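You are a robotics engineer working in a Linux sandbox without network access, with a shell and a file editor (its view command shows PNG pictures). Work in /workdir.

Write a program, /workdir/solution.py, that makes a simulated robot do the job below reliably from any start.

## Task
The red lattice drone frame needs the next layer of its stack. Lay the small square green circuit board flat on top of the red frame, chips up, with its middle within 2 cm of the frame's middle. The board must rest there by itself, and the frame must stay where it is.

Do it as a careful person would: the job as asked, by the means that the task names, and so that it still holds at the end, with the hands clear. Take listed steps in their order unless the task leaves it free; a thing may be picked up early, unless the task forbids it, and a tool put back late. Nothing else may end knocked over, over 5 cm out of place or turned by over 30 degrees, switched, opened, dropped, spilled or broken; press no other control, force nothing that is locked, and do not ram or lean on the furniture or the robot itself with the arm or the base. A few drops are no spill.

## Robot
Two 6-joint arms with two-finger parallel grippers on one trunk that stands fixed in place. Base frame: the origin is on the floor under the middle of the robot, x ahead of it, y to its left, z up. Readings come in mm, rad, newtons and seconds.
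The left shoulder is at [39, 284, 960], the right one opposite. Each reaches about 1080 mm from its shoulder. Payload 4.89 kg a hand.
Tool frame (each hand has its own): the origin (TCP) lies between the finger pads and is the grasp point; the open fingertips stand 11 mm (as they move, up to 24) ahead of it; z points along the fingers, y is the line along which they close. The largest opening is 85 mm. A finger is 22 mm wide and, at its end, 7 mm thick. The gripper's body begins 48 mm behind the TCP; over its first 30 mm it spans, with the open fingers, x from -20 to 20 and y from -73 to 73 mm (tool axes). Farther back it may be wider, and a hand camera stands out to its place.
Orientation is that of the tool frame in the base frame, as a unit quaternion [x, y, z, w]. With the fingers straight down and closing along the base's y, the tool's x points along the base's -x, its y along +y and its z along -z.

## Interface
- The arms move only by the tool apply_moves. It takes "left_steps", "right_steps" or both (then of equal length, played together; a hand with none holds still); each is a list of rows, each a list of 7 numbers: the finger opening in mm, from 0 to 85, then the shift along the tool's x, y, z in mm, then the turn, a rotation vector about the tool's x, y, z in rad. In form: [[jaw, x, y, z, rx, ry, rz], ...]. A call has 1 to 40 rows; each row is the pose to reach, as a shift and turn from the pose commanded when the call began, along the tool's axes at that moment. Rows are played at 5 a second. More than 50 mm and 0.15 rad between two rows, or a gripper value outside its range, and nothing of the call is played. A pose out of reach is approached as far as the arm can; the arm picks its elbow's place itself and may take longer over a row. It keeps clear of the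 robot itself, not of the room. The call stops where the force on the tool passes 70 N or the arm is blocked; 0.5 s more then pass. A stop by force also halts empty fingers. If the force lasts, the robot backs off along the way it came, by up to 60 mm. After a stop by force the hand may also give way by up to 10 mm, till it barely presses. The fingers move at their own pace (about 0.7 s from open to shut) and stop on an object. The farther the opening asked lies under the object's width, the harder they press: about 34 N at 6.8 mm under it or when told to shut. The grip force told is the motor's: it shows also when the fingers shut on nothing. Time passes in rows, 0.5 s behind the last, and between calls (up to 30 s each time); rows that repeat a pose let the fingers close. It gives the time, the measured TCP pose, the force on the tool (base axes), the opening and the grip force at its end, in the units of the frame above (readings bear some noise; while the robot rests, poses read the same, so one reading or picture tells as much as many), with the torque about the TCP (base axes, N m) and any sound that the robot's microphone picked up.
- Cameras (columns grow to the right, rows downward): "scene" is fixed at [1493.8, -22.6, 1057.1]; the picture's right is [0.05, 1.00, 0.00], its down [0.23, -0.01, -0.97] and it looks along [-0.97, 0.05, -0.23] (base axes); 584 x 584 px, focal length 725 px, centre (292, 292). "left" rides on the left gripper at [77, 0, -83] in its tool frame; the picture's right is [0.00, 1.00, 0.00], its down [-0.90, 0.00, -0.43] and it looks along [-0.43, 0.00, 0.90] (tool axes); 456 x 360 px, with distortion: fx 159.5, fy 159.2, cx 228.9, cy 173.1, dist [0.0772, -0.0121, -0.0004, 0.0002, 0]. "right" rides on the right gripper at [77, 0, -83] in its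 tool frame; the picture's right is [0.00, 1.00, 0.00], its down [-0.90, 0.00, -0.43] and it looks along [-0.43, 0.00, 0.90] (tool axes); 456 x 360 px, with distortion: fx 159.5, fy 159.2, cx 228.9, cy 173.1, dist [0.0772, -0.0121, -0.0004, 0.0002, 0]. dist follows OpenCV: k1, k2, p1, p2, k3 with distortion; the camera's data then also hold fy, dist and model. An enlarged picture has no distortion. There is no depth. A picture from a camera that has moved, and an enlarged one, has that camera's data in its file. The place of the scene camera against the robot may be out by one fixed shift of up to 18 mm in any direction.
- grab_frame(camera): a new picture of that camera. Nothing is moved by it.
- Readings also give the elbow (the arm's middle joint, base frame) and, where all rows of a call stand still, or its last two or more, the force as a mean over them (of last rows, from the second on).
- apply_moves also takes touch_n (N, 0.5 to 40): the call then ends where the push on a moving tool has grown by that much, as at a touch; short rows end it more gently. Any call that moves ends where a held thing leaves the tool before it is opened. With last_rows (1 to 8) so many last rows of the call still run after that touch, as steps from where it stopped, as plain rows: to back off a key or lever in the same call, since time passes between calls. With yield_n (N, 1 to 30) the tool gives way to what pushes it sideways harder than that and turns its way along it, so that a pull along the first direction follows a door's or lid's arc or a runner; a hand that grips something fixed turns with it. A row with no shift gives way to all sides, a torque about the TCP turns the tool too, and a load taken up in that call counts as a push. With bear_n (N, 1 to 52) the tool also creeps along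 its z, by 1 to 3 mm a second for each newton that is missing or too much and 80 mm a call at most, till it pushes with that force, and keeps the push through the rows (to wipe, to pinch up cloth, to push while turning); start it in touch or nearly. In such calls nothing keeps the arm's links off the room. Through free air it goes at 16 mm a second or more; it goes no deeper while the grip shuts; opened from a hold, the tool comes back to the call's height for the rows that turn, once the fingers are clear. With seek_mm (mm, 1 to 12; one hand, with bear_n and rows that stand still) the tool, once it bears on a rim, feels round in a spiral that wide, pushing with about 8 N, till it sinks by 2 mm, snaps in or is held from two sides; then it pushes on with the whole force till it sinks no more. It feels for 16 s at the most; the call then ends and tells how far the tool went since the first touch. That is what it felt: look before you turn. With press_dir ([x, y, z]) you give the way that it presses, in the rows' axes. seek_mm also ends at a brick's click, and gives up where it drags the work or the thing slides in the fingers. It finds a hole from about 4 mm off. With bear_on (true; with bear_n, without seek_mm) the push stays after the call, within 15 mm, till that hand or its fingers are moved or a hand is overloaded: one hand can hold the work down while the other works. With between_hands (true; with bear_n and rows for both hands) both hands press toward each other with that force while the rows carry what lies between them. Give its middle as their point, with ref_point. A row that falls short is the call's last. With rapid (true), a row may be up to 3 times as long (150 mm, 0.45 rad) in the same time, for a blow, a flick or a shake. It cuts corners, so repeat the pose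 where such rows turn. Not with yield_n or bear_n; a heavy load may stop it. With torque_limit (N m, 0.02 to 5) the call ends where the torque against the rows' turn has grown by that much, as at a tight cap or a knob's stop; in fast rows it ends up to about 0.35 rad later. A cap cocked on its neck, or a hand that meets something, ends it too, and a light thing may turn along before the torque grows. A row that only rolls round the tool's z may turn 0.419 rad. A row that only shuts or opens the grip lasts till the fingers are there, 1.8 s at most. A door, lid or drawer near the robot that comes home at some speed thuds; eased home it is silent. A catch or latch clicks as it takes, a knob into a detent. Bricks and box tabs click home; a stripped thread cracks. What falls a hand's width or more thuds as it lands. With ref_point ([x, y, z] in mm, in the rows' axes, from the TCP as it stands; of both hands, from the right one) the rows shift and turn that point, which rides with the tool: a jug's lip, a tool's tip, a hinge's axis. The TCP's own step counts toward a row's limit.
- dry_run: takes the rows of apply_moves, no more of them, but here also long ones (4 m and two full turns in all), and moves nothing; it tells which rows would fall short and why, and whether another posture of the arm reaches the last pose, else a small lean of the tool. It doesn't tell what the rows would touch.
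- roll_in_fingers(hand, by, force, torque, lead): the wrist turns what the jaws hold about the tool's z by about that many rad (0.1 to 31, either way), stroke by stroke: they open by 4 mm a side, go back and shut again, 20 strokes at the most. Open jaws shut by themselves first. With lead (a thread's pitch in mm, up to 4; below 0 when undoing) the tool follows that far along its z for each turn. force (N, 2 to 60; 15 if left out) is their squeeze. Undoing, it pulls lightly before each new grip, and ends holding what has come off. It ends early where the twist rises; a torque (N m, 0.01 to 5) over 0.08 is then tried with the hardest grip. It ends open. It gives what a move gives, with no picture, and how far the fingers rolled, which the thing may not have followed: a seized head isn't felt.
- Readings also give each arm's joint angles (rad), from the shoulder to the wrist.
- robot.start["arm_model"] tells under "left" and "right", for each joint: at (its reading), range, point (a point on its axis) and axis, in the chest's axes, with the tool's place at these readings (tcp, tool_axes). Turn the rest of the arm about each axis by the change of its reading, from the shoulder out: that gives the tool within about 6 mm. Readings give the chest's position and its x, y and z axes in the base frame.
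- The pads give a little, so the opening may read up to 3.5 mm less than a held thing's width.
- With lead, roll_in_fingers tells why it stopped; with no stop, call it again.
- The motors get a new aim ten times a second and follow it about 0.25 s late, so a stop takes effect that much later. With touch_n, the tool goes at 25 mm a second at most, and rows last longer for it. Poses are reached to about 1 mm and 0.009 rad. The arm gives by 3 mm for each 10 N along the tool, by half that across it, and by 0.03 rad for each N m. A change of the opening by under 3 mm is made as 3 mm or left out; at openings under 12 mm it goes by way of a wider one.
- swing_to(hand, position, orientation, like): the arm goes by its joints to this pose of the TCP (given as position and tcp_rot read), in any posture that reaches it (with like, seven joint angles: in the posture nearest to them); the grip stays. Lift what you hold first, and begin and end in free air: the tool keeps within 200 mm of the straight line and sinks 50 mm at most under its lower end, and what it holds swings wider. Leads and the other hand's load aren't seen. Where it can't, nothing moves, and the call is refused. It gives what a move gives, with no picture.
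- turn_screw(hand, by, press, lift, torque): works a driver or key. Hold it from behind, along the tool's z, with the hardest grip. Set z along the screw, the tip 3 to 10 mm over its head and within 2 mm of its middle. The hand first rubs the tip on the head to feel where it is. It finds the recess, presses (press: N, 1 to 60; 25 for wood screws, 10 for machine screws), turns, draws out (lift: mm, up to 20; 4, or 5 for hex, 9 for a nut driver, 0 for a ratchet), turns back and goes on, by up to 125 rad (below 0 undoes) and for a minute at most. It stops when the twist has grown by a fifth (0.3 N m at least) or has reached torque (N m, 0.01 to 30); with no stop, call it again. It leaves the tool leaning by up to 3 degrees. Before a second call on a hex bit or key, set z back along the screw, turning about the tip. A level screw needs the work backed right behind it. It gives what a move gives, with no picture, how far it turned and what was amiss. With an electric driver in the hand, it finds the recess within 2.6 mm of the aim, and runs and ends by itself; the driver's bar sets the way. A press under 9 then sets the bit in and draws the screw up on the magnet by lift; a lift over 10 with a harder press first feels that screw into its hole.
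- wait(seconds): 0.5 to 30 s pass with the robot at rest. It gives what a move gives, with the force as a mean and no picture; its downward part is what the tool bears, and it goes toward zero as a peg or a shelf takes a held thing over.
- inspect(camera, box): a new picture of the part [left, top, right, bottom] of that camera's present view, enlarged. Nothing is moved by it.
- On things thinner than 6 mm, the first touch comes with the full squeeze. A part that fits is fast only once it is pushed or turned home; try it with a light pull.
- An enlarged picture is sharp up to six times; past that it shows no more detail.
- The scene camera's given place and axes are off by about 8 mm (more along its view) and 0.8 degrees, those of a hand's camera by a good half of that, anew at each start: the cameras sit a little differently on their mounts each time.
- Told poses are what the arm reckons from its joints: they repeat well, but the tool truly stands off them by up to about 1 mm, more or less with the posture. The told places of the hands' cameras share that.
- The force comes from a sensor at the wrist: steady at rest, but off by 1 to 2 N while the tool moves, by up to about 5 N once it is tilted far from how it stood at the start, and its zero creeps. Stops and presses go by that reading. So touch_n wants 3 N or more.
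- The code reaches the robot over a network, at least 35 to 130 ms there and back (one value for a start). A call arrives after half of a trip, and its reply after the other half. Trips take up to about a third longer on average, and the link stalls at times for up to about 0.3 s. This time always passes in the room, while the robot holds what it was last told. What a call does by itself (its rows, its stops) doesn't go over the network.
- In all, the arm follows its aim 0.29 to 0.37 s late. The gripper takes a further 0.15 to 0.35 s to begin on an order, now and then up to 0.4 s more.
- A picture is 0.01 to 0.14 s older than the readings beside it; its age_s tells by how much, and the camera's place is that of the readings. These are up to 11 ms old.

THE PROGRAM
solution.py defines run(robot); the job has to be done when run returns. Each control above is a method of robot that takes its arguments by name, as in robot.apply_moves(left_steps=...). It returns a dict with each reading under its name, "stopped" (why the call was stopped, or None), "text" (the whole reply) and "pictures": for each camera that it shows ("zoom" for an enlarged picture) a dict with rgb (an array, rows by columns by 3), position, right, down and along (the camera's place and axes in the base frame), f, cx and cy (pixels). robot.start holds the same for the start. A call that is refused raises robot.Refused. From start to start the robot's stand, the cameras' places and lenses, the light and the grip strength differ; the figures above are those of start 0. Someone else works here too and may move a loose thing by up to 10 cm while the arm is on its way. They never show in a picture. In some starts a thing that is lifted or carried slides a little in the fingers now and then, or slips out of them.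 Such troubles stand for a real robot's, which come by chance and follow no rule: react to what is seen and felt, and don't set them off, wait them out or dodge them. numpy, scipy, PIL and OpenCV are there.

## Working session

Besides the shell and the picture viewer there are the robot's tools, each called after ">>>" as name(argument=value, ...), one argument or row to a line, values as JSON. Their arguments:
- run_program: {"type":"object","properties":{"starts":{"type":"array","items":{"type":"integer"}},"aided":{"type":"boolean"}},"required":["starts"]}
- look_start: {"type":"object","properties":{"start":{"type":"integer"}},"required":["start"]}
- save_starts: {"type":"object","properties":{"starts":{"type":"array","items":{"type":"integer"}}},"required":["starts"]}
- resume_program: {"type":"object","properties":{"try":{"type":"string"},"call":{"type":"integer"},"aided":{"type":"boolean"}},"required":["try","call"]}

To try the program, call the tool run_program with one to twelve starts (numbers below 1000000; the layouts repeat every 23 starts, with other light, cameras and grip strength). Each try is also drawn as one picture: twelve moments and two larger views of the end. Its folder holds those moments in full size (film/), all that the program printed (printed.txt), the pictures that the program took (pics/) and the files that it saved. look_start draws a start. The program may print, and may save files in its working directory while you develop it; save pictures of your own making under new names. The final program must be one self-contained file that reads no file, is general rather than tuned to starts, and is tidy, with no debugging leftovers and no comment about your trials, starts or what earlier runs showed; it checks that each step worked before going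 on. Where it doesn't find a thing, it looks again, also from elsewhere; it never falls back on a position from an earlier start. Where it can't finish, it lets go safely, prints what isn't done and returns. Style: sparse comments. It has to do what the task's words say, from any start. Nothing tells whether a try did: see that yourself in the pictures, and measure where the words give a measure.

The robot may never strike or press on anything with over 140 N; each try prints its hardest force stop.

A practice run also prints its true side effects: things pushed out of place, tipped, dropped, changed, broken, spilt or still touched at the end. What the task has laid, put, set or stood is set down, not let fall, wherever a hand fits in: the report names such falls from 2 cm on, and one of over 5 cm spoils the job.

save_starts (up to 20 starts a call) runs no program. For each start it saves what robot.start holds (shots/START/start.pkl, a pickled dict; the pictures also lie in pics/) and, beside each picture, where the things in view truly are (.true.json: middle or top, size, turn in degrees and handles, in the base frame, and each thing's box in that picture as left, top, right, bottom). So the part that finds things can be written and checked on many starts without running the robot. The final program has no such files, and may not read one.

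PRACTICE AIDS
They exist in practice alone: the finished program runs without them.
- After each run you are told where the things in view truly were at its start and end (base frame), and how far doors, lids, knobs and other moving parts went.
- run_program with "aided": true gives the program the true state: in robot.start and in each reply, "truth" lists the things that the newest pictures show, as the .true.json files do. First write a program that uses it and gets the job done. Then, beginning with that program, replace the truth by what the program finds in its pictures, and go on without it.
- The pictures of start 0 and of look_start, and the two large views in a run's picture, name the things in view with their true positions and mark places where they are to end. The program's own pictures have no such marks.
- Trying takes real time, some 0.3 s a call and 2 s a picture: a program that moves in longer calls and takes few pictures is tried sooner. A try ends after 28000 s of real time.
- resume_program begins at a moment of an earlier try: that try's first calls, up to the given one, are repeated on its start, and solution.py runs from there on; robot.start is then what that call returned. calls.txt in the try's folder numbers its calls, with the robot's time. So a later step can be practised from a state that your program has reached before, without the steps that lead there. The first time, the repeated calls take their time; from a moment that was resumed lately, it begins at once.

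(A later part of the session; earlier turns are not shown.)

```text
truly, at the start (base frame, mm): speed controller board middle [820.0, -150.0, 753.0], turned 0.0 degrees; red printed frame middle [875.0, 171.0, 769.0], turned 0.0 degrees; black case lid middle [653.0, -141.0, 761.0], turned to 180.0 degrees (shut 0.0, open 180.0); grey case zip middle [782.0, 285.0, 771.0], slid to -0.0 (shut 0.0, open 143.0); rear right ducted propeller middle [846.0, 331.0, 780.0], turned to 0.0 degrees (shut 0.0, open 360.0); hex driver middle [570.0, 281.0, 759.0], turned 88.0 degrees; rear left ducted propeller middle [847.0, 410.0, 780.0], turned to 0.0 degrees (shut 0.0, open 360.0); failed print middle [771.0, 170.0, 757.0], turned 0.0 degrees; ducted mini drone middle [869.0, 370.0, 783.0], turned -1.0 degrees; grey case middle [853.0, 378.0, 767.0], turned 1.0 degrees; mini drone power button middle [905.0, 370.0, 794.0], slid to -0.0 (shut 0.0, open 2.0); front right ducted propeller middle [901.0, 331.0, 780.0], turned to 0.0 degrees (shut 0.0, open 360.0); rolled wrist strap middle [702.0, -49.0, 762.0], turned -6.0 degrees; hex driver middle [535.0, 271.0, 759.0], turned 92.0 degrees; front left ducted propeller middle [901.0, 409.0, 780.0], turned to 0.0 degrees (shut 0.0, open 360.0); black case middle [675.0, -5.0, 766.0], turned -6.0 degrees
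truly, at the end (base frame, mm): speed controller board middle [820.0, -150.0, 753.0], turned 0.0 degrees; red printed frame middle [875.0, 171.0, 769.0], turned 0.0 degrees; hex driver middle [570.0, 281.0, 759.0], turned 88.0 degrees; hex driver middle [535.0, 271.0, 759.0], turned 92.0 degrees; nut driver middle [500.0, 252.0, 759.0], turned 86.0 degrees; rear left ducted propeller middle [847.0, 410.0, 780.0], turned to 0.0 degrees (shut 0.0, open 360.0); rear right ducted propeller middle [846.0, 331.0, 780.0], turned to 0.0 degrees (shut 0.0, open 360.0); grey case middle [853.0, 378.0, 767.0], turned 1.0 degrees; black case lid middle [653.0, -141.0, 761.0], turned to 180.0 degrees (shut 0.0, open 180.0)
truly, parts that move: black case lid turns from 0 (shut) to 180 (open) degrees: 180 at the start, 180 to 180 on the way, 180 at the end; grey case zip slides from 0 (shut) to 143 (open) mm: -0 at the start, -0 to -0 on the way, -0 at the end; rear right ducted propeller turns from 0 (shut) to 360 (open) degrees: 0 at the start, 0 to 0 on the way, 0 at the end; rear left ducted propeller turns from 0 (shut) to 360 (open) degrees: 0 at the start, 0 to 0 on the way, 0 at the end; mini drone power button slides from 0 (shut) to 2 (open) mm: -0 at the start, -0 to -0 on the way, -0 at the end; front right ducted propeller turns from 0 (shut) to 360 (open) degrees: 0 at the start, 0 to 0 on the way, 0 at the end; front left ducted propeller turns from 0 (shut) to 360 (open) degrees: 0 at the start, 0 to 0 on the way, 0 at the end; record button slides from 0 (shut) to 2 (open) mm: -0 at the start, -0 to -0 on the way, -0 at the end
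0.2, -0.2] 3 14.1 None None
board left [ 826.8 -150.4  740.2] [179.5   0.7] (True, np.float64(0.34706101221935176))
spot [680.  180.  739.3]
bare [(np.float64(179.0), np.float32(1.0)), (np.float64(89.0), np.float32(0.97))]
    TEXT left hand out of reach, approached as far as the arm can: row 3 (row 3: joint 3 at its end (1 is at the shoulder); short by 13.0 mm and 0.087 rad)
play left [ 826.8 -150.4  829.3] [ 742.7 -192.1  866.1] 68.4 0.0 [-0.4, -0.7, 0.0] 11 16.7 None None
Setback: the left hand did not get to its place
    TEXT left hand out of reach, approached as far as the arm can: row 2 (row 2: joint 3 at its end (1 is at the shoulder); short by 21.0 mm and 0.017 rad)
play left [ 806.9 -135.6  869.3] [ 758.1 -175.4  866.3] 85.2 0.1 [-0.5, -0.3, 0.1] 5 18.5 None None
Setback: the left hand did not get to its place
    TEXT left hand out of reach, approached as far as the arm can: row 2 (row 2: joint 3 at its end (1 is at the shoulder); short by 32.0 mm and 0.017 rad)
play left [ 806.9 -135.6  869.3] [ 768.1 -164.4  866.2] 85.2 0.1 [-0.5, -0.8, 0.1] 4 19.7 None None
Setback: the left hand did not get to its place
    TEXT left hand out of reach, approached as far as the arm can: row 1 (row 1: joint 3 at its end (1 is at the shoulder); short by 13.0 mm and 0.017 rad)
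play left [ 806.9 -135.6  869.3] [ 776.2 -155.3  866.8] 85.2 0.0 [0.0, -0.2, -0.4] 3 20.7 None None
Setback: the left hand did not get to its place
    TEXT left hand out of reach, approached as far as the arm can: row 1 (row 1: joint 3 at its end (1 is at the shoulder); short by 10.0 mm and 0.017 rad)
play left [ 806.9 -135.6  869.3] [ 782.  -148.5  866.6] 85.2 0.0 [-0.2, -0.1, -0.4] 3 21.7 None None
Setback: the left hand did not get to its place
    TEXT left hand out of reach, approached as far as the arm can: row 1 (row 1: joint 3 at its end (1 is at the shoulder); short by 11.0 mm and 0.017 rad)
play left [ 806.9 -135.6  869.3] [ 784.1 -147.   867.5] 85.2 0.0 [-0.6, -0.4, 0.1] 3 22.6 None None
Setback: the left hand did not get to its place
    TEXT left hand out of reach, approached as far as the arm can: row 1 (row 1: joint 3 at its end (1 is at the shoulder); short by 10.0 mm and 0.017 rad)
play left [ 806.9 -135.6  869.3] [ 786.1 -144.3  867.4] 85.2 0.1 [-0.5, -0.3, 0.0] 3 23.6 None None
Setback: the left hand did not get to its place
Not done: the board does not lie on the frame.
play left [ 510.2  479.9 1017.7] [ 509.6  479.6 1016.9] 85.2 0.1 [0.0, -0.4, 0.3] 27 29.8 None None

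start 12: the program ran to its end; ended at 76 s after 52 calls; force stops 0; side effects: none; picture: runs/007_start12/film.png
truly, at the start (base frame, mm): speed controller board middle [820.0, -200.0, 753.0], turned 0.0 degrees; red printed frame middle [875.0, 121.0, 769.0], turned 0.0 degrees; black case lid middle [653.0, -191.0, 761.0], turned to 180.0 degrees (shut 0.0, open 180.0); rolled wrist strap middle [702.0, -99.0, 762.0], turned -6.0 degrees; hex driver middle [570.0, 231.0, 759.0], turned 88.0 degrees; black case middle [675.0, -55.0, 766.0], turned -6.0 degrees; nut tray middle [525.0, 370.0, 758.0], turned 0.0 degrees; hex driver middle [535.0, 221.0, 759.0], turned 92.0 degrees; grey case zip middle [782.0, 235.0, 771.0], slid to -0.0 (shut 0.0, open 143.0); lens hood middle [704.0, -46.0, 765.0], turned -6.0 degrees; nut driver middle [500.0, 202.0, 759.0], turned 86.0 degrees; kitchen scale tare button middle [508.0, 453.0, 769.0], slid to -0.0 (shut 0.0, open 2.0); black case zip middle [627.0, 21.0, 770.0], slid to 0.0 (shut 0.0, open 98.0); kitchen scale middle [570.0, 495.0, 759.0], turned -90.0 degrees; rear right ducted propeller middle [846.0, 281.0, 780.0], turned to 0.0 degrees (shut 0.0, open 360.0); rear left ducted propeller middle [847.0, 360.0, 780.0], turned to 0.0 degrees (shut 0.0, open 360.0)
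truly, at the end (base frame, mm): speed controller board middle [870.0, 123.0, 791.0], turned 45.0 degrees; red printed frame middle [875.0, 121.0, 769.0], turned 0.0 degrees; hex driver middle [570.0, 231.0, 759.0], turned 88.0 degrees; hex driver middle [535.0, 221.0, 759.0], turned 92.0 degrees; nut driver middle [500.0, 202.0, 759.0], turned 86.0 degrees; black case lid middle [653.0, -191.0, 761.0], turned to 180.0 degrees (shut 0.0, open 180.0); rear left ducted propeller middle [847.0, 360.0, 780.0], turned to 0.0 degrees (shut 0.0, open 360.0); grey case zip middle [782.0, 235.0, 771.0], slid to -0.0 (shut 0.0, open 143.0)
truly, parts that move: black case lid turns from 0 (shut) to 180 (open) degrees: 180 at the start, 180 to 180 on the way, 180 at the end; grey case zip slides from 0 (shut) to 143 (open) mm: -0 at the start, -0 to -0 on the way, -0 at the end; kitchen scale tare button slides from 0 (shut) to 2 (open) mm: -0 at the start, -0 to -0 on the way, -0 at the end; black case zip slides from 0 (shut) to 98 (open) mm: 0 at the start, 0 to 0 on the way, 0 at the end; rear right ducted propeller turns from 0 (shut) to 360 (open) degrees: 0 at the start, 0 to 0 on the way, 0 at the end; rear left ducted propeller turns from 0 (shut) to 360 (open) degrees: 0 at the start, 0 to 0 on the way, 0 at the end; mini drone power button slides from 0 (shut) to 2 (open) mm: -0 at the start, -0 to -0 on the way, -0 at the end; front right ducted propeller turns from 0 (shut) to 360 (open) degrees: 0 at the start, 0 to 0 on the way, 0 at the end
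5814))
spot [675.  145.  749.3]
bare [(np.float64(129.0), np.float32(1.0)), (np.float64(-141.0), np.float32(1.0))]
play left [660.  148.4 839.3] [659.9 148.5 839.3] 68.4 0.1 [-1.0, -0.3, 0.3] 7 50.4 None None
play left [660.  148.4 794.5] [660.7 148.4 794.8] 68.4 0.1 [-0.1, 0.0, -0.6] 3 51.7 None None
pregrasp [661.1 150.2 753.6] [-140.8    0.3] [ 1.3  1.4 24.3] (True, np.float64(0.2456327308513152))
play left [661.1 150.2 756.5] [661.4 149.9 765.8] 68.4 0.2 [-0.1, 0.8, 0.6] 15 55.0 stopped in row 13 (left hand): the force on the tool changed by as much as was asked; the commanded pose now lies on the row's line, as far along as the tool got None
    TRUTH speed [665.0, 145.0, 753.0] 39.0 0 [750.0, 756.0]
play left [661.4 149.9 771.2] [661.3 149.6 771.5] 42.0 28.8 [-0.2, 0.7, -0.2] 6 57.4 None None
in hand left [ 0.3  0.7 17.3] [-90.4   2.3   0.3] (True, np.float64(0.2823829832369043))
    TRUTH speed [665.0, 145.0, 804.0] 39.0 3 [800.0, 808.0]
play left [661.3 149.6 823.5] [661.  150.  823.4] 42.0 28.5 [-0.1, 0.4, -0.4] 6 59.4 None None
in hand left [-0.  -0.1 23.5] [-90.2   5.3   0.3] (True, np.float64(0.3127591752685686))
in hand left [-0.  -0.1 23.6] [89.8  5.2  0.2] (True, np.float64(0.31470398144650047))
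    TRUTH speed [870.0, 122.0, 806.0] 45.0 2 [802.0, 809.0]
play left [864.4 127.3 824.2] [864.3 127.  824.3] 42.0 28.6 [-0.3, 0.4, 0.1] 12 62.8 None None
    TRUTH speed [870.0, 122.0, 806.0] 45.0 2 [802.0, 810.0]
frame [870.8 123.8 746.8] -0.1 (np.float64(0.9818181818181818), np.float64(0.5749128919860628))
    TRUTH speed [870.0, 123.0, 792.0] 45.0 2 [788.0, 796.0]
play left [864.4 128.5 806.2] [864.9 128.3 810.6] 42.0 29.3 [0.0, 0.6, -0.3] 7 65.2 stopped in row 7 (left hand): the force on the tool changed by as much as was asked; the commanded pose now lies on the row's line, as far along as the tool got None
set down [ 0.5 -0.2 -1.6] True
    TRUTH speed [870.0, 123.0, 791.0] 45.0 1 [788.0, 795.0]
play left [864.9 128.3 810.6] [864.9 128.3 810.6] 57.6 0.0 [-0.3, 0.8, 0.0] 6 67.4 None None
play left [864.9 128.3 870.6] [864.2 128.4 870.1] 57.6 0.1 [0.2, 0.6, -0.2] 5 69.0 None None
play left [859.3 129.2 878.7] [859.1 128.7 878.7] 85.2 0.0 [-0.1, 0.3, -0.2] 7 71.0 None None
board left [865.3 125.3 784.9] [-135.3    1.3] (True, np.float64(0.2811256464118568))
seated [-4.5  3.3 38.4] 1.31 [869.7 122.  746.5]
Done: the board lies on top of the frame.
play left [ 510.   480.2 1024.2] [ 508.9  479.2 1024.7] 85.2 0.0 [-0.6, 0.5, -0.2] 20 76.1 None None
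```

```bash
cd /workdir; cut -c1-170 runs/007_start1/printed.txt | head -52; echo; grep -h TRUTH runs/007_start12/printed.txt
```

```text
    TRUTH speed [820.0, -100.0, 753.0] 0.0 0 [750.0, 756.0]
    TRUTH red p [875.0, 221.0, 769.0] 0.0 0 [749.0, 790.0]
play right [ 641.  -153.9  983.2] [ 641.2 -153.8  982.9] 85.1 0.0 [0.4, 0.2, -1.3] 3 1.4 None None
play right [ 510.  -479.9  983.2] [ 510.4 -480.1  983.6] 85.1 0.0 [0.1, 1.1, -0.6] 14 5.0 None None
play left [858.  226.8 983.2] [858.2 226.9 982.5] 85.1 0.0 [-0.4, -0.4, -0.1] 12 8.1 None None
frame [870.3 217.5 740.8] 0.61 (np.float64(1.0), np.float64(1.0))
play left [783.6 -84.9 870.8] [783.3 -84.8 871.1] 85.1 0.1 [0.2, 0.0, 0.1] 14 12.1 None None
board left [ 817.1 -100.7  740. ] [-179.8    0.8] (True, np.float64(0.2160181708106323))
spot [715.  265.  740.8]
bare [(np.float64(-180.0), np.float32(1.0)), (np.float64(90.0), np.float32(1.0))]
play left [ 817.1 -100.7  830.8] [ 816.6 -100.6  831.2] 68.3 0.2 [0.0, -0.1, 0.3] 9 15.0 None None
play left [ 817.1 -100.7  782.9] [ 817.3 -100.6  782.8] 68.3 0.0 [0.0, -0.6, 0.7] 3 16.4 None None
pregrasp [ 816.8 -102.5  743.3] [0.2 1.2] [ 0.5 -1.8 22.6] (True, np.float64(0.25288930164520323))
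play left [ 816.8 -102.5  746.2] [ 816.5 -101.6  766.5] 68.3 0.2 [-0.2, -0.7, 1.7] 14 19.0 stopped in row 9 (left hand): the force on the tool changed by as much as was a
    TRUTH speed [820.0, -102.0, 753.0] 0.0 0 [750.0, 756.0]
play left [ 816.5 -101.6  771.9] [ 816.9 -101.5  771.9] 42.1 21.6 [-0.4, -0.2, 0.1] 6 21.6 None None
in hand left [ 0.2 -2.7 28.7] [-0.2  1.   0. ] (True, np.float64(0.282711152839712))
    TRUTH speed [820.0, -102.0, 805.0] 0.0 0 [802.0, 807.0]
play left [ 816.9 -101.5  823.9] [ 816.8 -101.8  823.8] 42.1 21.5 [0.0, -0.6, -0.7] 6 23.7 None None
    TRUTH speed [820.0, -102.0, 804.0] 0.0 0 [802.0, 807.0]
in hand left [ 0.   0.3 23.2] [-0.1  0.5 -0.1] (True, np.float64(0.25684418749228805))
in hand left [-0.1  0.3 23.6] [-0.1  0.5 -0. ] (True, np.float64(0.25946255496618387))
    TRUTH speed [836.0, -66.0, 753.0] -29.0 0 [750.0, 756.0]
play left [865.  220.3 824.7] [832.5   1.1 824.2] 35.6 0.1 [0.2, -0.3, 0.2] 18 26.1 stopped in row 7 (left hand): the held thing left the tool; the commanded pose is now 
Setback: the board left the fingers
play left [832.5   1.1 824.2] [832.5   1.  824.1] 56.4 0.1 [0.1, -0.2, 0.2] 6 28.7 None None
play left [832.5   1.  859.1] [832.6   1.  859. ] 56.4 0.0 [0.2, -0.2, -0.5] 3 30.0 None None
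play left [810.3  13.1 879.1] [810.2  13.3 879.1] 85.1 0.1 [0.4, -0.4, 0.0] 5 31.8 None None
board left [834.9 -66.3 745. ] [151.5   1.3] (True, np.float64(0.24080741850430978))
spot [720.  270.  749.1]
bare [(np.float64(151.0), np.float32(0.48)), (np.float64(61.0), np.float32(0.79)), (np.float64(-119.0), np.float32(0.79))]
play left [834.9 -66.3 839.1] [834.8 -66.  839.6] 56.4 0.0 [-0.2, -0.2, 0.1] 21 37.1 None None
play left [834.9 -66.3 781. ] [835.5 -66.  780.8] 56.4 0.0 [0.0, -0.4, 0.4] 4 38.6 None None
pregrasp [837.7 -62.7 749.8] [151.8   2.1] [ 3.9  0.4 11. ] (True, np.float64(0.27978987496739244))
play left [837.7 -62.7 785.8] [837.8 -62.9 785.7] 56.4 0.0 [-0.2, -0.5, -0.1] 3 40.2 None None
pregrasp [837.9 -62.5 749.4] [151.9   2. ] [ 0.4 -0.2 16.2] (True, np.float64(0.2717112703102511))
play left [837.9 -62.5 765.5] [837.5 -63.1 769.4] 56.4 0.5 [0.3, -0.5, 1.8] 8 42.7 stopped in row 8 (left hand): the force on the tool changed by as much as was asked; th
play left [837.5 -63.1 771.7] [837.4 -63.1 771.9] 42.1 21.4 [-0.3, -0.2, -0.1] 6 45.3 None None
in hand left [ 0.5  0.  22.1] [-89.9   2.2  -0.2] (True, np.float64(0.35705223905213246))
    TRUTH speed [837.0, -66.0, 805.0] -29.0 0 [802.0, 808.0]
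play left [837.4 -63.1 823.9] [837.9 -63.4 823.8] 42.1 21.3 [0.2, 0.1, -0.1] 6 47.5 None None
in hand left [ 0.6  0.2 22.2] [-89.9   0.8  -0.1] (True, np.float64(0.2932202276117447))
    TRUTH speed [837.0, -66.0, 805.0] -29.0 0 [802.0, 807.0]
in hand left [ 0.6  0.2 22.2] [-89.9   0.7  -0.1] (True, np.float64(0.2973155030280431))
    TRUTH speed [867.0, 218.0, 806.0] 45.0 0 [803.0, 809.0]
play left [865.5 219.9 823.9] [865.2 220.5 824.8] 42.1 20.8 [-0.2, -0.6, 0.1] 17 52.0 None None
    TRUTH speed [867.0, 218.0, 804.0] 45.0 0 [801.0, 807.0]
play left [865.5 219.9 823.3] [864.6 220.  823.3] 42.1 21.6 [0.0, -0.6, 0.3] 3 53.4 None None
frame [872.5 221.7 748.3] 0.63 (np.float64(0.9510869565217391), np.float64(0.6411149825783972))
in hand left [ 0.   0.2 22. ] [-90.    2.2  -0.4] (True, np.float64(0.2846374708076237))
    TRUTH speed [870.0, 222.0, 805.0] 45.0 0 [802.0, 808.0]
play left [867.3 224.5 823.9] [867.7 223.9 823.9] 42.1 21.5 [-0.1, -0.3, 0.0] 3 55.2 None None

    TRUTH speed [820.0, -200.0, 753.0] 0.0 0 [750.0, 756.0]
    TRUTH red p [875.0, 121.0, 769.0] 0.0 0 [749.0, 790.0]
    TRUTH speed [820.0, -201.0, 753.0] 0.0 0 [750.0, 756.0]
    TRUTH speed [820.0, -202.0, 805.0] 0.0 0 [802.0, 808.0]
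    TRUTH speed [674.0, 134.0, 804.0] 34.0 1 [801.0, 807.0]
    TRUTH speed [673.0, 133.0, 769.0] 35.0 0 [766.0, 772.0]
    TRUTH speed [664.0, 145.0, 753.0] 39.0 0 [750.0, 756.0]
    TRUTH speed [665.0, 145.0, 753.0] 39.0 0 [750.0, 756.0]
    TRUTH speed [665.0, 145.0, 804.0] 39.0 3 [800.0, 808.0]
    TRUTH speed [870.0, 122.0, 806.0] 45.0 2 [802.0, 809.0]
    TRUTH speed [870.0, 122.0, 806.0] 45.0 2 [802.0, 810.0]
    TRUTH speed [870.0, 123.0, 792.0] 45.0 2 [788.0, 796.0]
    TRUTH speed [870.0, 123.0, 791.0] 45.0 1 [788.0, 795.0]
```

```bash
cd /workdir && cat vision.py
```

```text
"""Lay the green circuit board, chips up, on the top rails of the red drone frame."""
from dataclasses import dataclass

import cv2
import numpy as np
from scipy import ndimage
from scipy.optimize import least_squares
from scipy.spatial.transform import Rotation as Rot

UP = np.array([0.0, 0.0, 1.0])

# The board, in mm; its origin is the middle of its underside.
BOARD_SIDE = 42.0
BOARD_THICK = 3.0
CHIP_CENTRES = [(x, y) for x in (-12, -4, 4, 12) for y in (-12, 12)]
CHIP_HALF = (2.5, 3.0)

# Centre lines of the frame's main tubes; its origin is on the bench under its middle.
FRAME_TUBES = [
    [(-24, -78, 18), (-23, -69, 28), (-23.2, -57, 33), (-24.4, -37, 36.3), (-24.5, -14, 37.6),
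     (-23.8, 4, 37.5), (-20.8, 25, 36.6), (-15.5, 55, 34), (-8.8, 84, 31.7)],
    [(7.4, -77.5, 17), (8, -67.5, 27), (7.5, -57, 32), (8, -37, 36), (12, -14, 37.6),
     (13.5, 4, 37.5), (14.4, 25, 36), (13.8, 54.5, 34), (14.3, 84, 31.2)],
    [(-45.4, 3, 24.5), (-34.6, -6.7, 33), (-23.4, -15.7, 37.5), (-13, -20, 38), (-4, -20.7, 38.4),
     (5, -19, 38), (13, -13, 37.5), (24, -6, 31.5), (37, 2.8, 23.5)],
    [(-19, 25.5, 36.4), (-2.4, 26.2, 36.6), (14.4, 24.6, 36)],
    [(-21.3, -58.5, 33), (7.3, -58.4, 32.5)],
    [(-22.4, -77, 17), (7.3, -78.5, 17)],
    [(-8, 76.5, 32.3), (14.5, 76.5, 32)],
    [(-48, 5, 20), (-62, -17.6, 11.4), (-78.6, -38.2, 2.8), (-77, -45.5, 3), (-54, -44.8, 4), (-28.7, -42.5, 11.5)],
    [(-48, 5, 20), (-51.2, 24, 16.8), (-56.3, 42.8, 8.7), (-66.3, 61.3, 2.7), (-70.7, 71.5, 3),
     (-63.6, 76.5, 2), (-44.7, 70.6, 9.2), (-28, 60.5, 17.3)],
    [(38, 3.5, 23), (54.2, -16, 11), (71.2, -38.7, 1.5), (69, -48, 2), (47.3, -45.4, 2), (30.5, -43.8, 11.5)],
    [(38, 3.5, 23), (48.8, 24, 14.8), (61, 47.8, 5.7), (79, 71.7, 1.5), (75, 78, 2), (53, 72, 8.4),
     (32.5, 61.3, 16.7)],
]
TUBE_RADIUS = 2.1
FRAME_SPAN = 190.0
# Middle of the window that the rails, the arch and the crossbar enclose.
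SEAT = np.array([-5.0, 3.0, 40.0])


@dataclass
class Pose:
    p: np.ndarray
    R: np.ndarray

    def __matmul__(self, other):
        return Pose(self.p + self.R @ other.p, self.R @ other.R)

    def inv(self):
        return Pose(-self.R.T @ self.p, self.R.T)

    def apply(self, points):
        return np.asarray(points, float) @ self.R.T + self.p

    def shifted(self, by):
        return Pose(self.p + by, self.R)

    @property
    def yaw(self):
        return np.arctan2(self.R[1, 0], self.R[0, 0])

    @property
    def tilt(self):
        return np.arccos(np.clip(self.R[2, 2], -1, 1))


def about_z(angle):
    return Rot.from_euler("z", angle).as_matrix()


def wrap(angle):
    return (angle + np.pi) % (2 * np.pi) - np.pi


def flat_distance(a, b):
    return float(np.linalg.norm((np.asarray(a) - b)[:2]))


class View:
    """A picture with its camera."""

    def __init__(self, pic):
        self.rgb = np.asarray(pic["rgb"], np.uint8)
        self.origin = np.array(pic["position"], float)
        u, _, vt = np.linalg.svd(np.array([pic["right"], pic["down"], pic["along"]], float).T)
        self.axes = u @ vt
        self.f = float(pic["f"])
        self.K = np.array([[self.f, 0, pic["cx"] - 0.5], [0, pic.get("fy", self.f), pic["cy"] - 0.5], [0, 0, 1]])
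        self.dist = np.array(pic.get("dist", np.zeros(5)), float)
        self.size = np.array(self.rgb.shape[1::-1])

    def depth(self, points):
        return (np.asarray(points) - self.origin) @ self.axes[:, 2]

    def project(self, points):
        q = (np.asarray(points, float) - self.origin) @ self.axes
        xy = np.clip(q[..., :2] / np.maximum(q[..., 2:], 1e-3), -2, 2)
        r2 = (xy ** 2).sum(-1, keepdims=True)
        return xy * (1 + self.dist[0] * r2 + self.dist[1] * r2 ** 2) * np.diag(self.K)[:2] + self.K[:2, 2]

    def rays(self, pixels):
        xy = cv2.undistortPoints(np.asarray(pixels, float).reshape(-1, 1, 2), self.K, self.dist)[:, 0]
        return np.c_[xy, np.ones(len(xy))] @ self.axes.T

    def on_plane(self, pixels, z):
        d = self.rays(pixels)
        return self.origin + d * ((z - self.origin[2]) / np.minimum(d[:, 2:], -1e-3))

    def sample(self, image, points, outside=0.0):
        uv = self.project(points)
        return ndimage.map_coordinates(image, [uv[..., 1], uv[..., 0]], order=1, cval=outside)

    def channels(self):
        return cv2.GaussianBlur(self.rgb.astype(np.float32), (0, 0), 0.7).transpose(2, 0, 1)


def green_mask(view):
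    r, g, b = view.channels()
    return (g - r > 0.07 * g + 2) & (g - b > 0.1 * g + 2) & (g - r > 0.42 * (g - b)) & (g - b > 0.45 * (g - r))


def red_mask(view):
    r, g, b = view.channels()
    return (r - g > 0.33 * r + 8) & (g - b < 0.33 * (r - b)) & (r > b)


def signed_distance(mask):
    inside, outside = ndimage.distance_transform_edt(mask), ndimage.distance_transform_edt(~mask)
    return ndimage.gaussian_filter(np.where(mask, 0.5 - inside, outside - 0.5), 0.7)


def blobs(mask, least, join=3):
    """Pixel lists of the mask's connected parts, largest first."""
    closed = cv2.morphologyEx(mask.astype(np.uint8), cv2.MORPH_CLOSE, np.ones((join, join), np.uint8))
    _, labels, stats, _ = cv2.connectedComponentsWithStats(closed)
    order = [i for i in 1 + np.argsort(-stats[1:, 4])[:12] if stats[i, 4] >= least]
    return [np.argwhere(labels == i)[:, ::-1].astype(np.float32) for i in order]


def diameter(points):
    hull = cv2.convexHull(np.ascontiguousarray(points[:, :2], np.float32))[:, 0]
    return float(np.linalg.norm(hull[:, None] - hull, axis=2).max())


def rectangle(centre, half, offsets, z):
    """Points on a rectangle's sides, with their outward normals."""
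    normals = np.repeat([(1, 0), (0, 1), (-1, 0), (0, -1)], len(offsets), axis=0)
    along = normals[:, ::-1] * np.tile(offsets, 4)[:, None]
    return np.c_[centre + (normals + along) * half, np.full(len(normals), z)], np.c_[normals, np.zeros(len(normals))]


RIM, RIM_NORMALS = rectangle((0, 0), BOARD_SIDE / 2, np.linspace(-0.82, 0.82, 14), BOARD_THICK)
CHIP_EDGES = np.vstack([rectangle(c, CHIP_HALF, [-0.4, 0.4], BOARD_THICK + 0.6)[0] for c in CHIP_CENTRES])
CHIP_TOPS = np.array([(x, y, BOARD_THICK + 1.2) for x, y in CHIP_CENTRES])
FRAME_POINTS = np.vstack([np.linspace(a, b, int(np.linalg.norm(np.subtract(a, b)) / 4) + 1, endpoint=False)
                          for tube in FRAME_TUBES for a, b in zip(tube, tube[1:])])


def fit_board(view, near):
    """Pose of the board's visible face (z out of it) and whether that face bears the chips, or None."""
    mask = green_mask(view)
    scale = view.depth(near) / view.f
    found = blobs(mask, 0.15 * (BOARD_SIDE / scale) ** 2, join=5)
    if not found:
        return None
    field = signed_distance(mask)
    hull = cv2.convexHull(found[0])

    def pose_of(x, start):
        return Pose(start.p + x[:3], Rot.from_rotvec(x[3:] / 30).as_matrix() @ start.R)

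    def misfit(pose, chips):
        eye = pose.inv().apply(view.origin)
        side_shows = ((eye - RIM) * RIM_NORMALS).sum(1) > 0
        points = RIM - np.outer(side_shows, UP) * BOARD_THICK
        points = pose.apply(np.vstack([points, CHIP_EDGES]) if chips else points)
        return view.sample(field, points, 20.0) * view.depth(pose.p) / view.f

    def refine(start, chips):
        fit = least_squares(lambda x: misfit(pose_of(x, start), chips), np.zeros(6), loss="soft_l1", f_scale=0.5,
                            max_nfev=25)
        fit = least_squares(lambda x: misfit(pose_of(x, start), chips), fit.x, loss="cauchy", f_scale=0.3,
                            max_nfev=25)
        return np.minimum(np.abs(fit.fun), 1.0).mean(), pose_of(fit.x, start)

    starts = list(board_guesses(view, hull, near))
    turned = [s @ Pose(np.zeros(3), about_z(np.pi / 2)) for s in starts]
    error, pose = min((refine(s, True) for s in starts + turned), key=lambda fit: fit[0])
    if error < 0.45 and (view.sample(field, pose.apply(CHIP_TOPS)) > 0).sum() >= 6:
        return pose, True, error
    error, pose = min((refine(s, False) for s in starts), key=lambda fit: fit[0])
    if error < 0.35 and (view.sample(field, pose.apply(CHIP_TOPS), 1.0) < 0).sum() >= 7:
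        return pose, False, error
    return None


def board_guesses(view, hull, near):
    """First guesses from the outline: lying level, and the two poses that fit its corners."""
    centre, sides, angle = cv2.minAreaRect(view.on_plane(hull, near[2])[:, :2].astype(np.float32))
    top = view.origin + (np.r_[centre, near[2]] - view.origin) * (BOARD_SIDE + 0.5) / max(np.mean(sides), 1.0)
    yield Pose(top - BOARD_THICK * UP, about_z(np.radians(angle)))
    if len(hull) < 5:
        return
    corners = cv2.approxPolyN(hull, 4).reshape(-1, 2).astype(float)
    square = np.array([(-1, 1, 0), (1, 1, 0), (1, -1, 0), (-1, -1, 0)]) * BOARD_SIDE / 2
    if len(corners) == 4:
        _, turns, shifts, _ = cv2.solvePnPGeneric(square, corners, view.K, view.dist, flags=cv2.SOLVEPNP_IPPE)
        for turn, shift in zip(turns, shifts):
            if np.isfinite(turn).all() and np.isfinite(shift).all():
                pose = Pose(view.origin, view.axes) @ Pose(shift[:, 0], Rot.from_rotvec(turn[:, 0]).as_matrix())
                if pose.R[:, 2] @ (view.origin - pose.p) < 0:
                    pose.R = pose.R * [1, -1, -1]
                yield pose.shifted(-BOARD_THICK * pose.R[:, 2])


def board_sightings(view, bench):
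    """Places on the bench where the picture shows a green patch of about the board's size."""
    for blob in blobs(green_mask(view), 8):
        place = view.on_plane(blob.mean(0), bench + BOARD_THICK)[0]
        size = diameter(view.rays(blob) @ view.axes) * view.depth(place)
        if 18 < size < 85 and np.linalg.norm(place - view.origin) < 3000:
            yield place


def frame_sightings(view):
    """Rough places of large, open red shapes, ranged by their apparent size."""
    for blob in blobs(red_mask(view), 150):
        hull = cv2.convexHull(blob)
        if len(blob) < 0.85 * cv2.contourArea(hull):
            rays = view.rays(hull)
            depth = FRAME_SPAN / diameter(rays @ view.axes)
            yield view.origin + (rays.min(0) + rays.max(0)) / 2 * depth - 12 * UP


def fit_frame(view, near, reach, keep_height):
    """Pose of the frame within reach of near, or None. What the hand and the board hide is left out."""
    red = red_mask(view)
    r, g, b = view.channels()
    bench = (r > g - 5) & (r > 0.4 * np.percentile(r, 85)) & ((r - b > 0.3 * r) | (r > 200))
    hidden = cv2.morphologyEx((~red & ~bench).astype(np.uint8), cv2.MORPH_OPEN, np.ones((5, 5), np.uint8))
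    hidden = cv2.dilate(hidden, np.ones((5, 5), np.uint8)).astype(np.float32)
    scale = view.depth(near) / view.f
    field = signed_distance(red) * scale
    rough = np.where(hidden > 0, 2.0, np.clip(field + 1, 0, 6))
    steps = np.arange(-reach, reach + 1, 4.0)
    shifts = near + np.array([(x, y, 0) for x in steps for y in steps])
    yaws = np.radians(np.arange(0, 360, 5))
    costs = np.array([view.sample(rough, shifts[:, None] + FRAME_POINTS[::3] @ about_z(a).T, 3.0).mean(1) for a in yaws])

    def points(x):
        return FRAME_POINTS @ about_z(x[3] / 60).T + x[:3]

    def refine(x):
        for loss in ("soft_l1", "cauchy"):
            seen = view.sample(hidden, points(x), 1.0) < 0.5
            x = least_squares(lambda y: np.r_[np.maximum(view.sample(field, points(y)[seen]) + TUBE_RADIUS, 0),
                                              (y[2] - near[2]) * (0.5 if keep_height else 0.02)],
                              x, loss=loss, x_scale=1.0, max_nfev=30).x
        seen = view.sample(hidden, points(x), 1.0) < 0.5
        on_red = view.sample(field, points(x)[seen]) < -0.3
        return on_red.sum() - 3 * (~on_red).sum(), on_red.sum() / max(seen.sum(), 1), seen.mean(), x

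    best = np.argsort(costs.min(1))[:6]
    _, share, seen, x = max((refine(np.r_[shifts[costs[i].argmin()], 60 * yaws[i]]) for i in best), key=lambda f: f[0])
    return (Pose(x[:3], about_z(x[3] / 60)), share, seen) if share > 0.85 and seen > 0.3 else None
```

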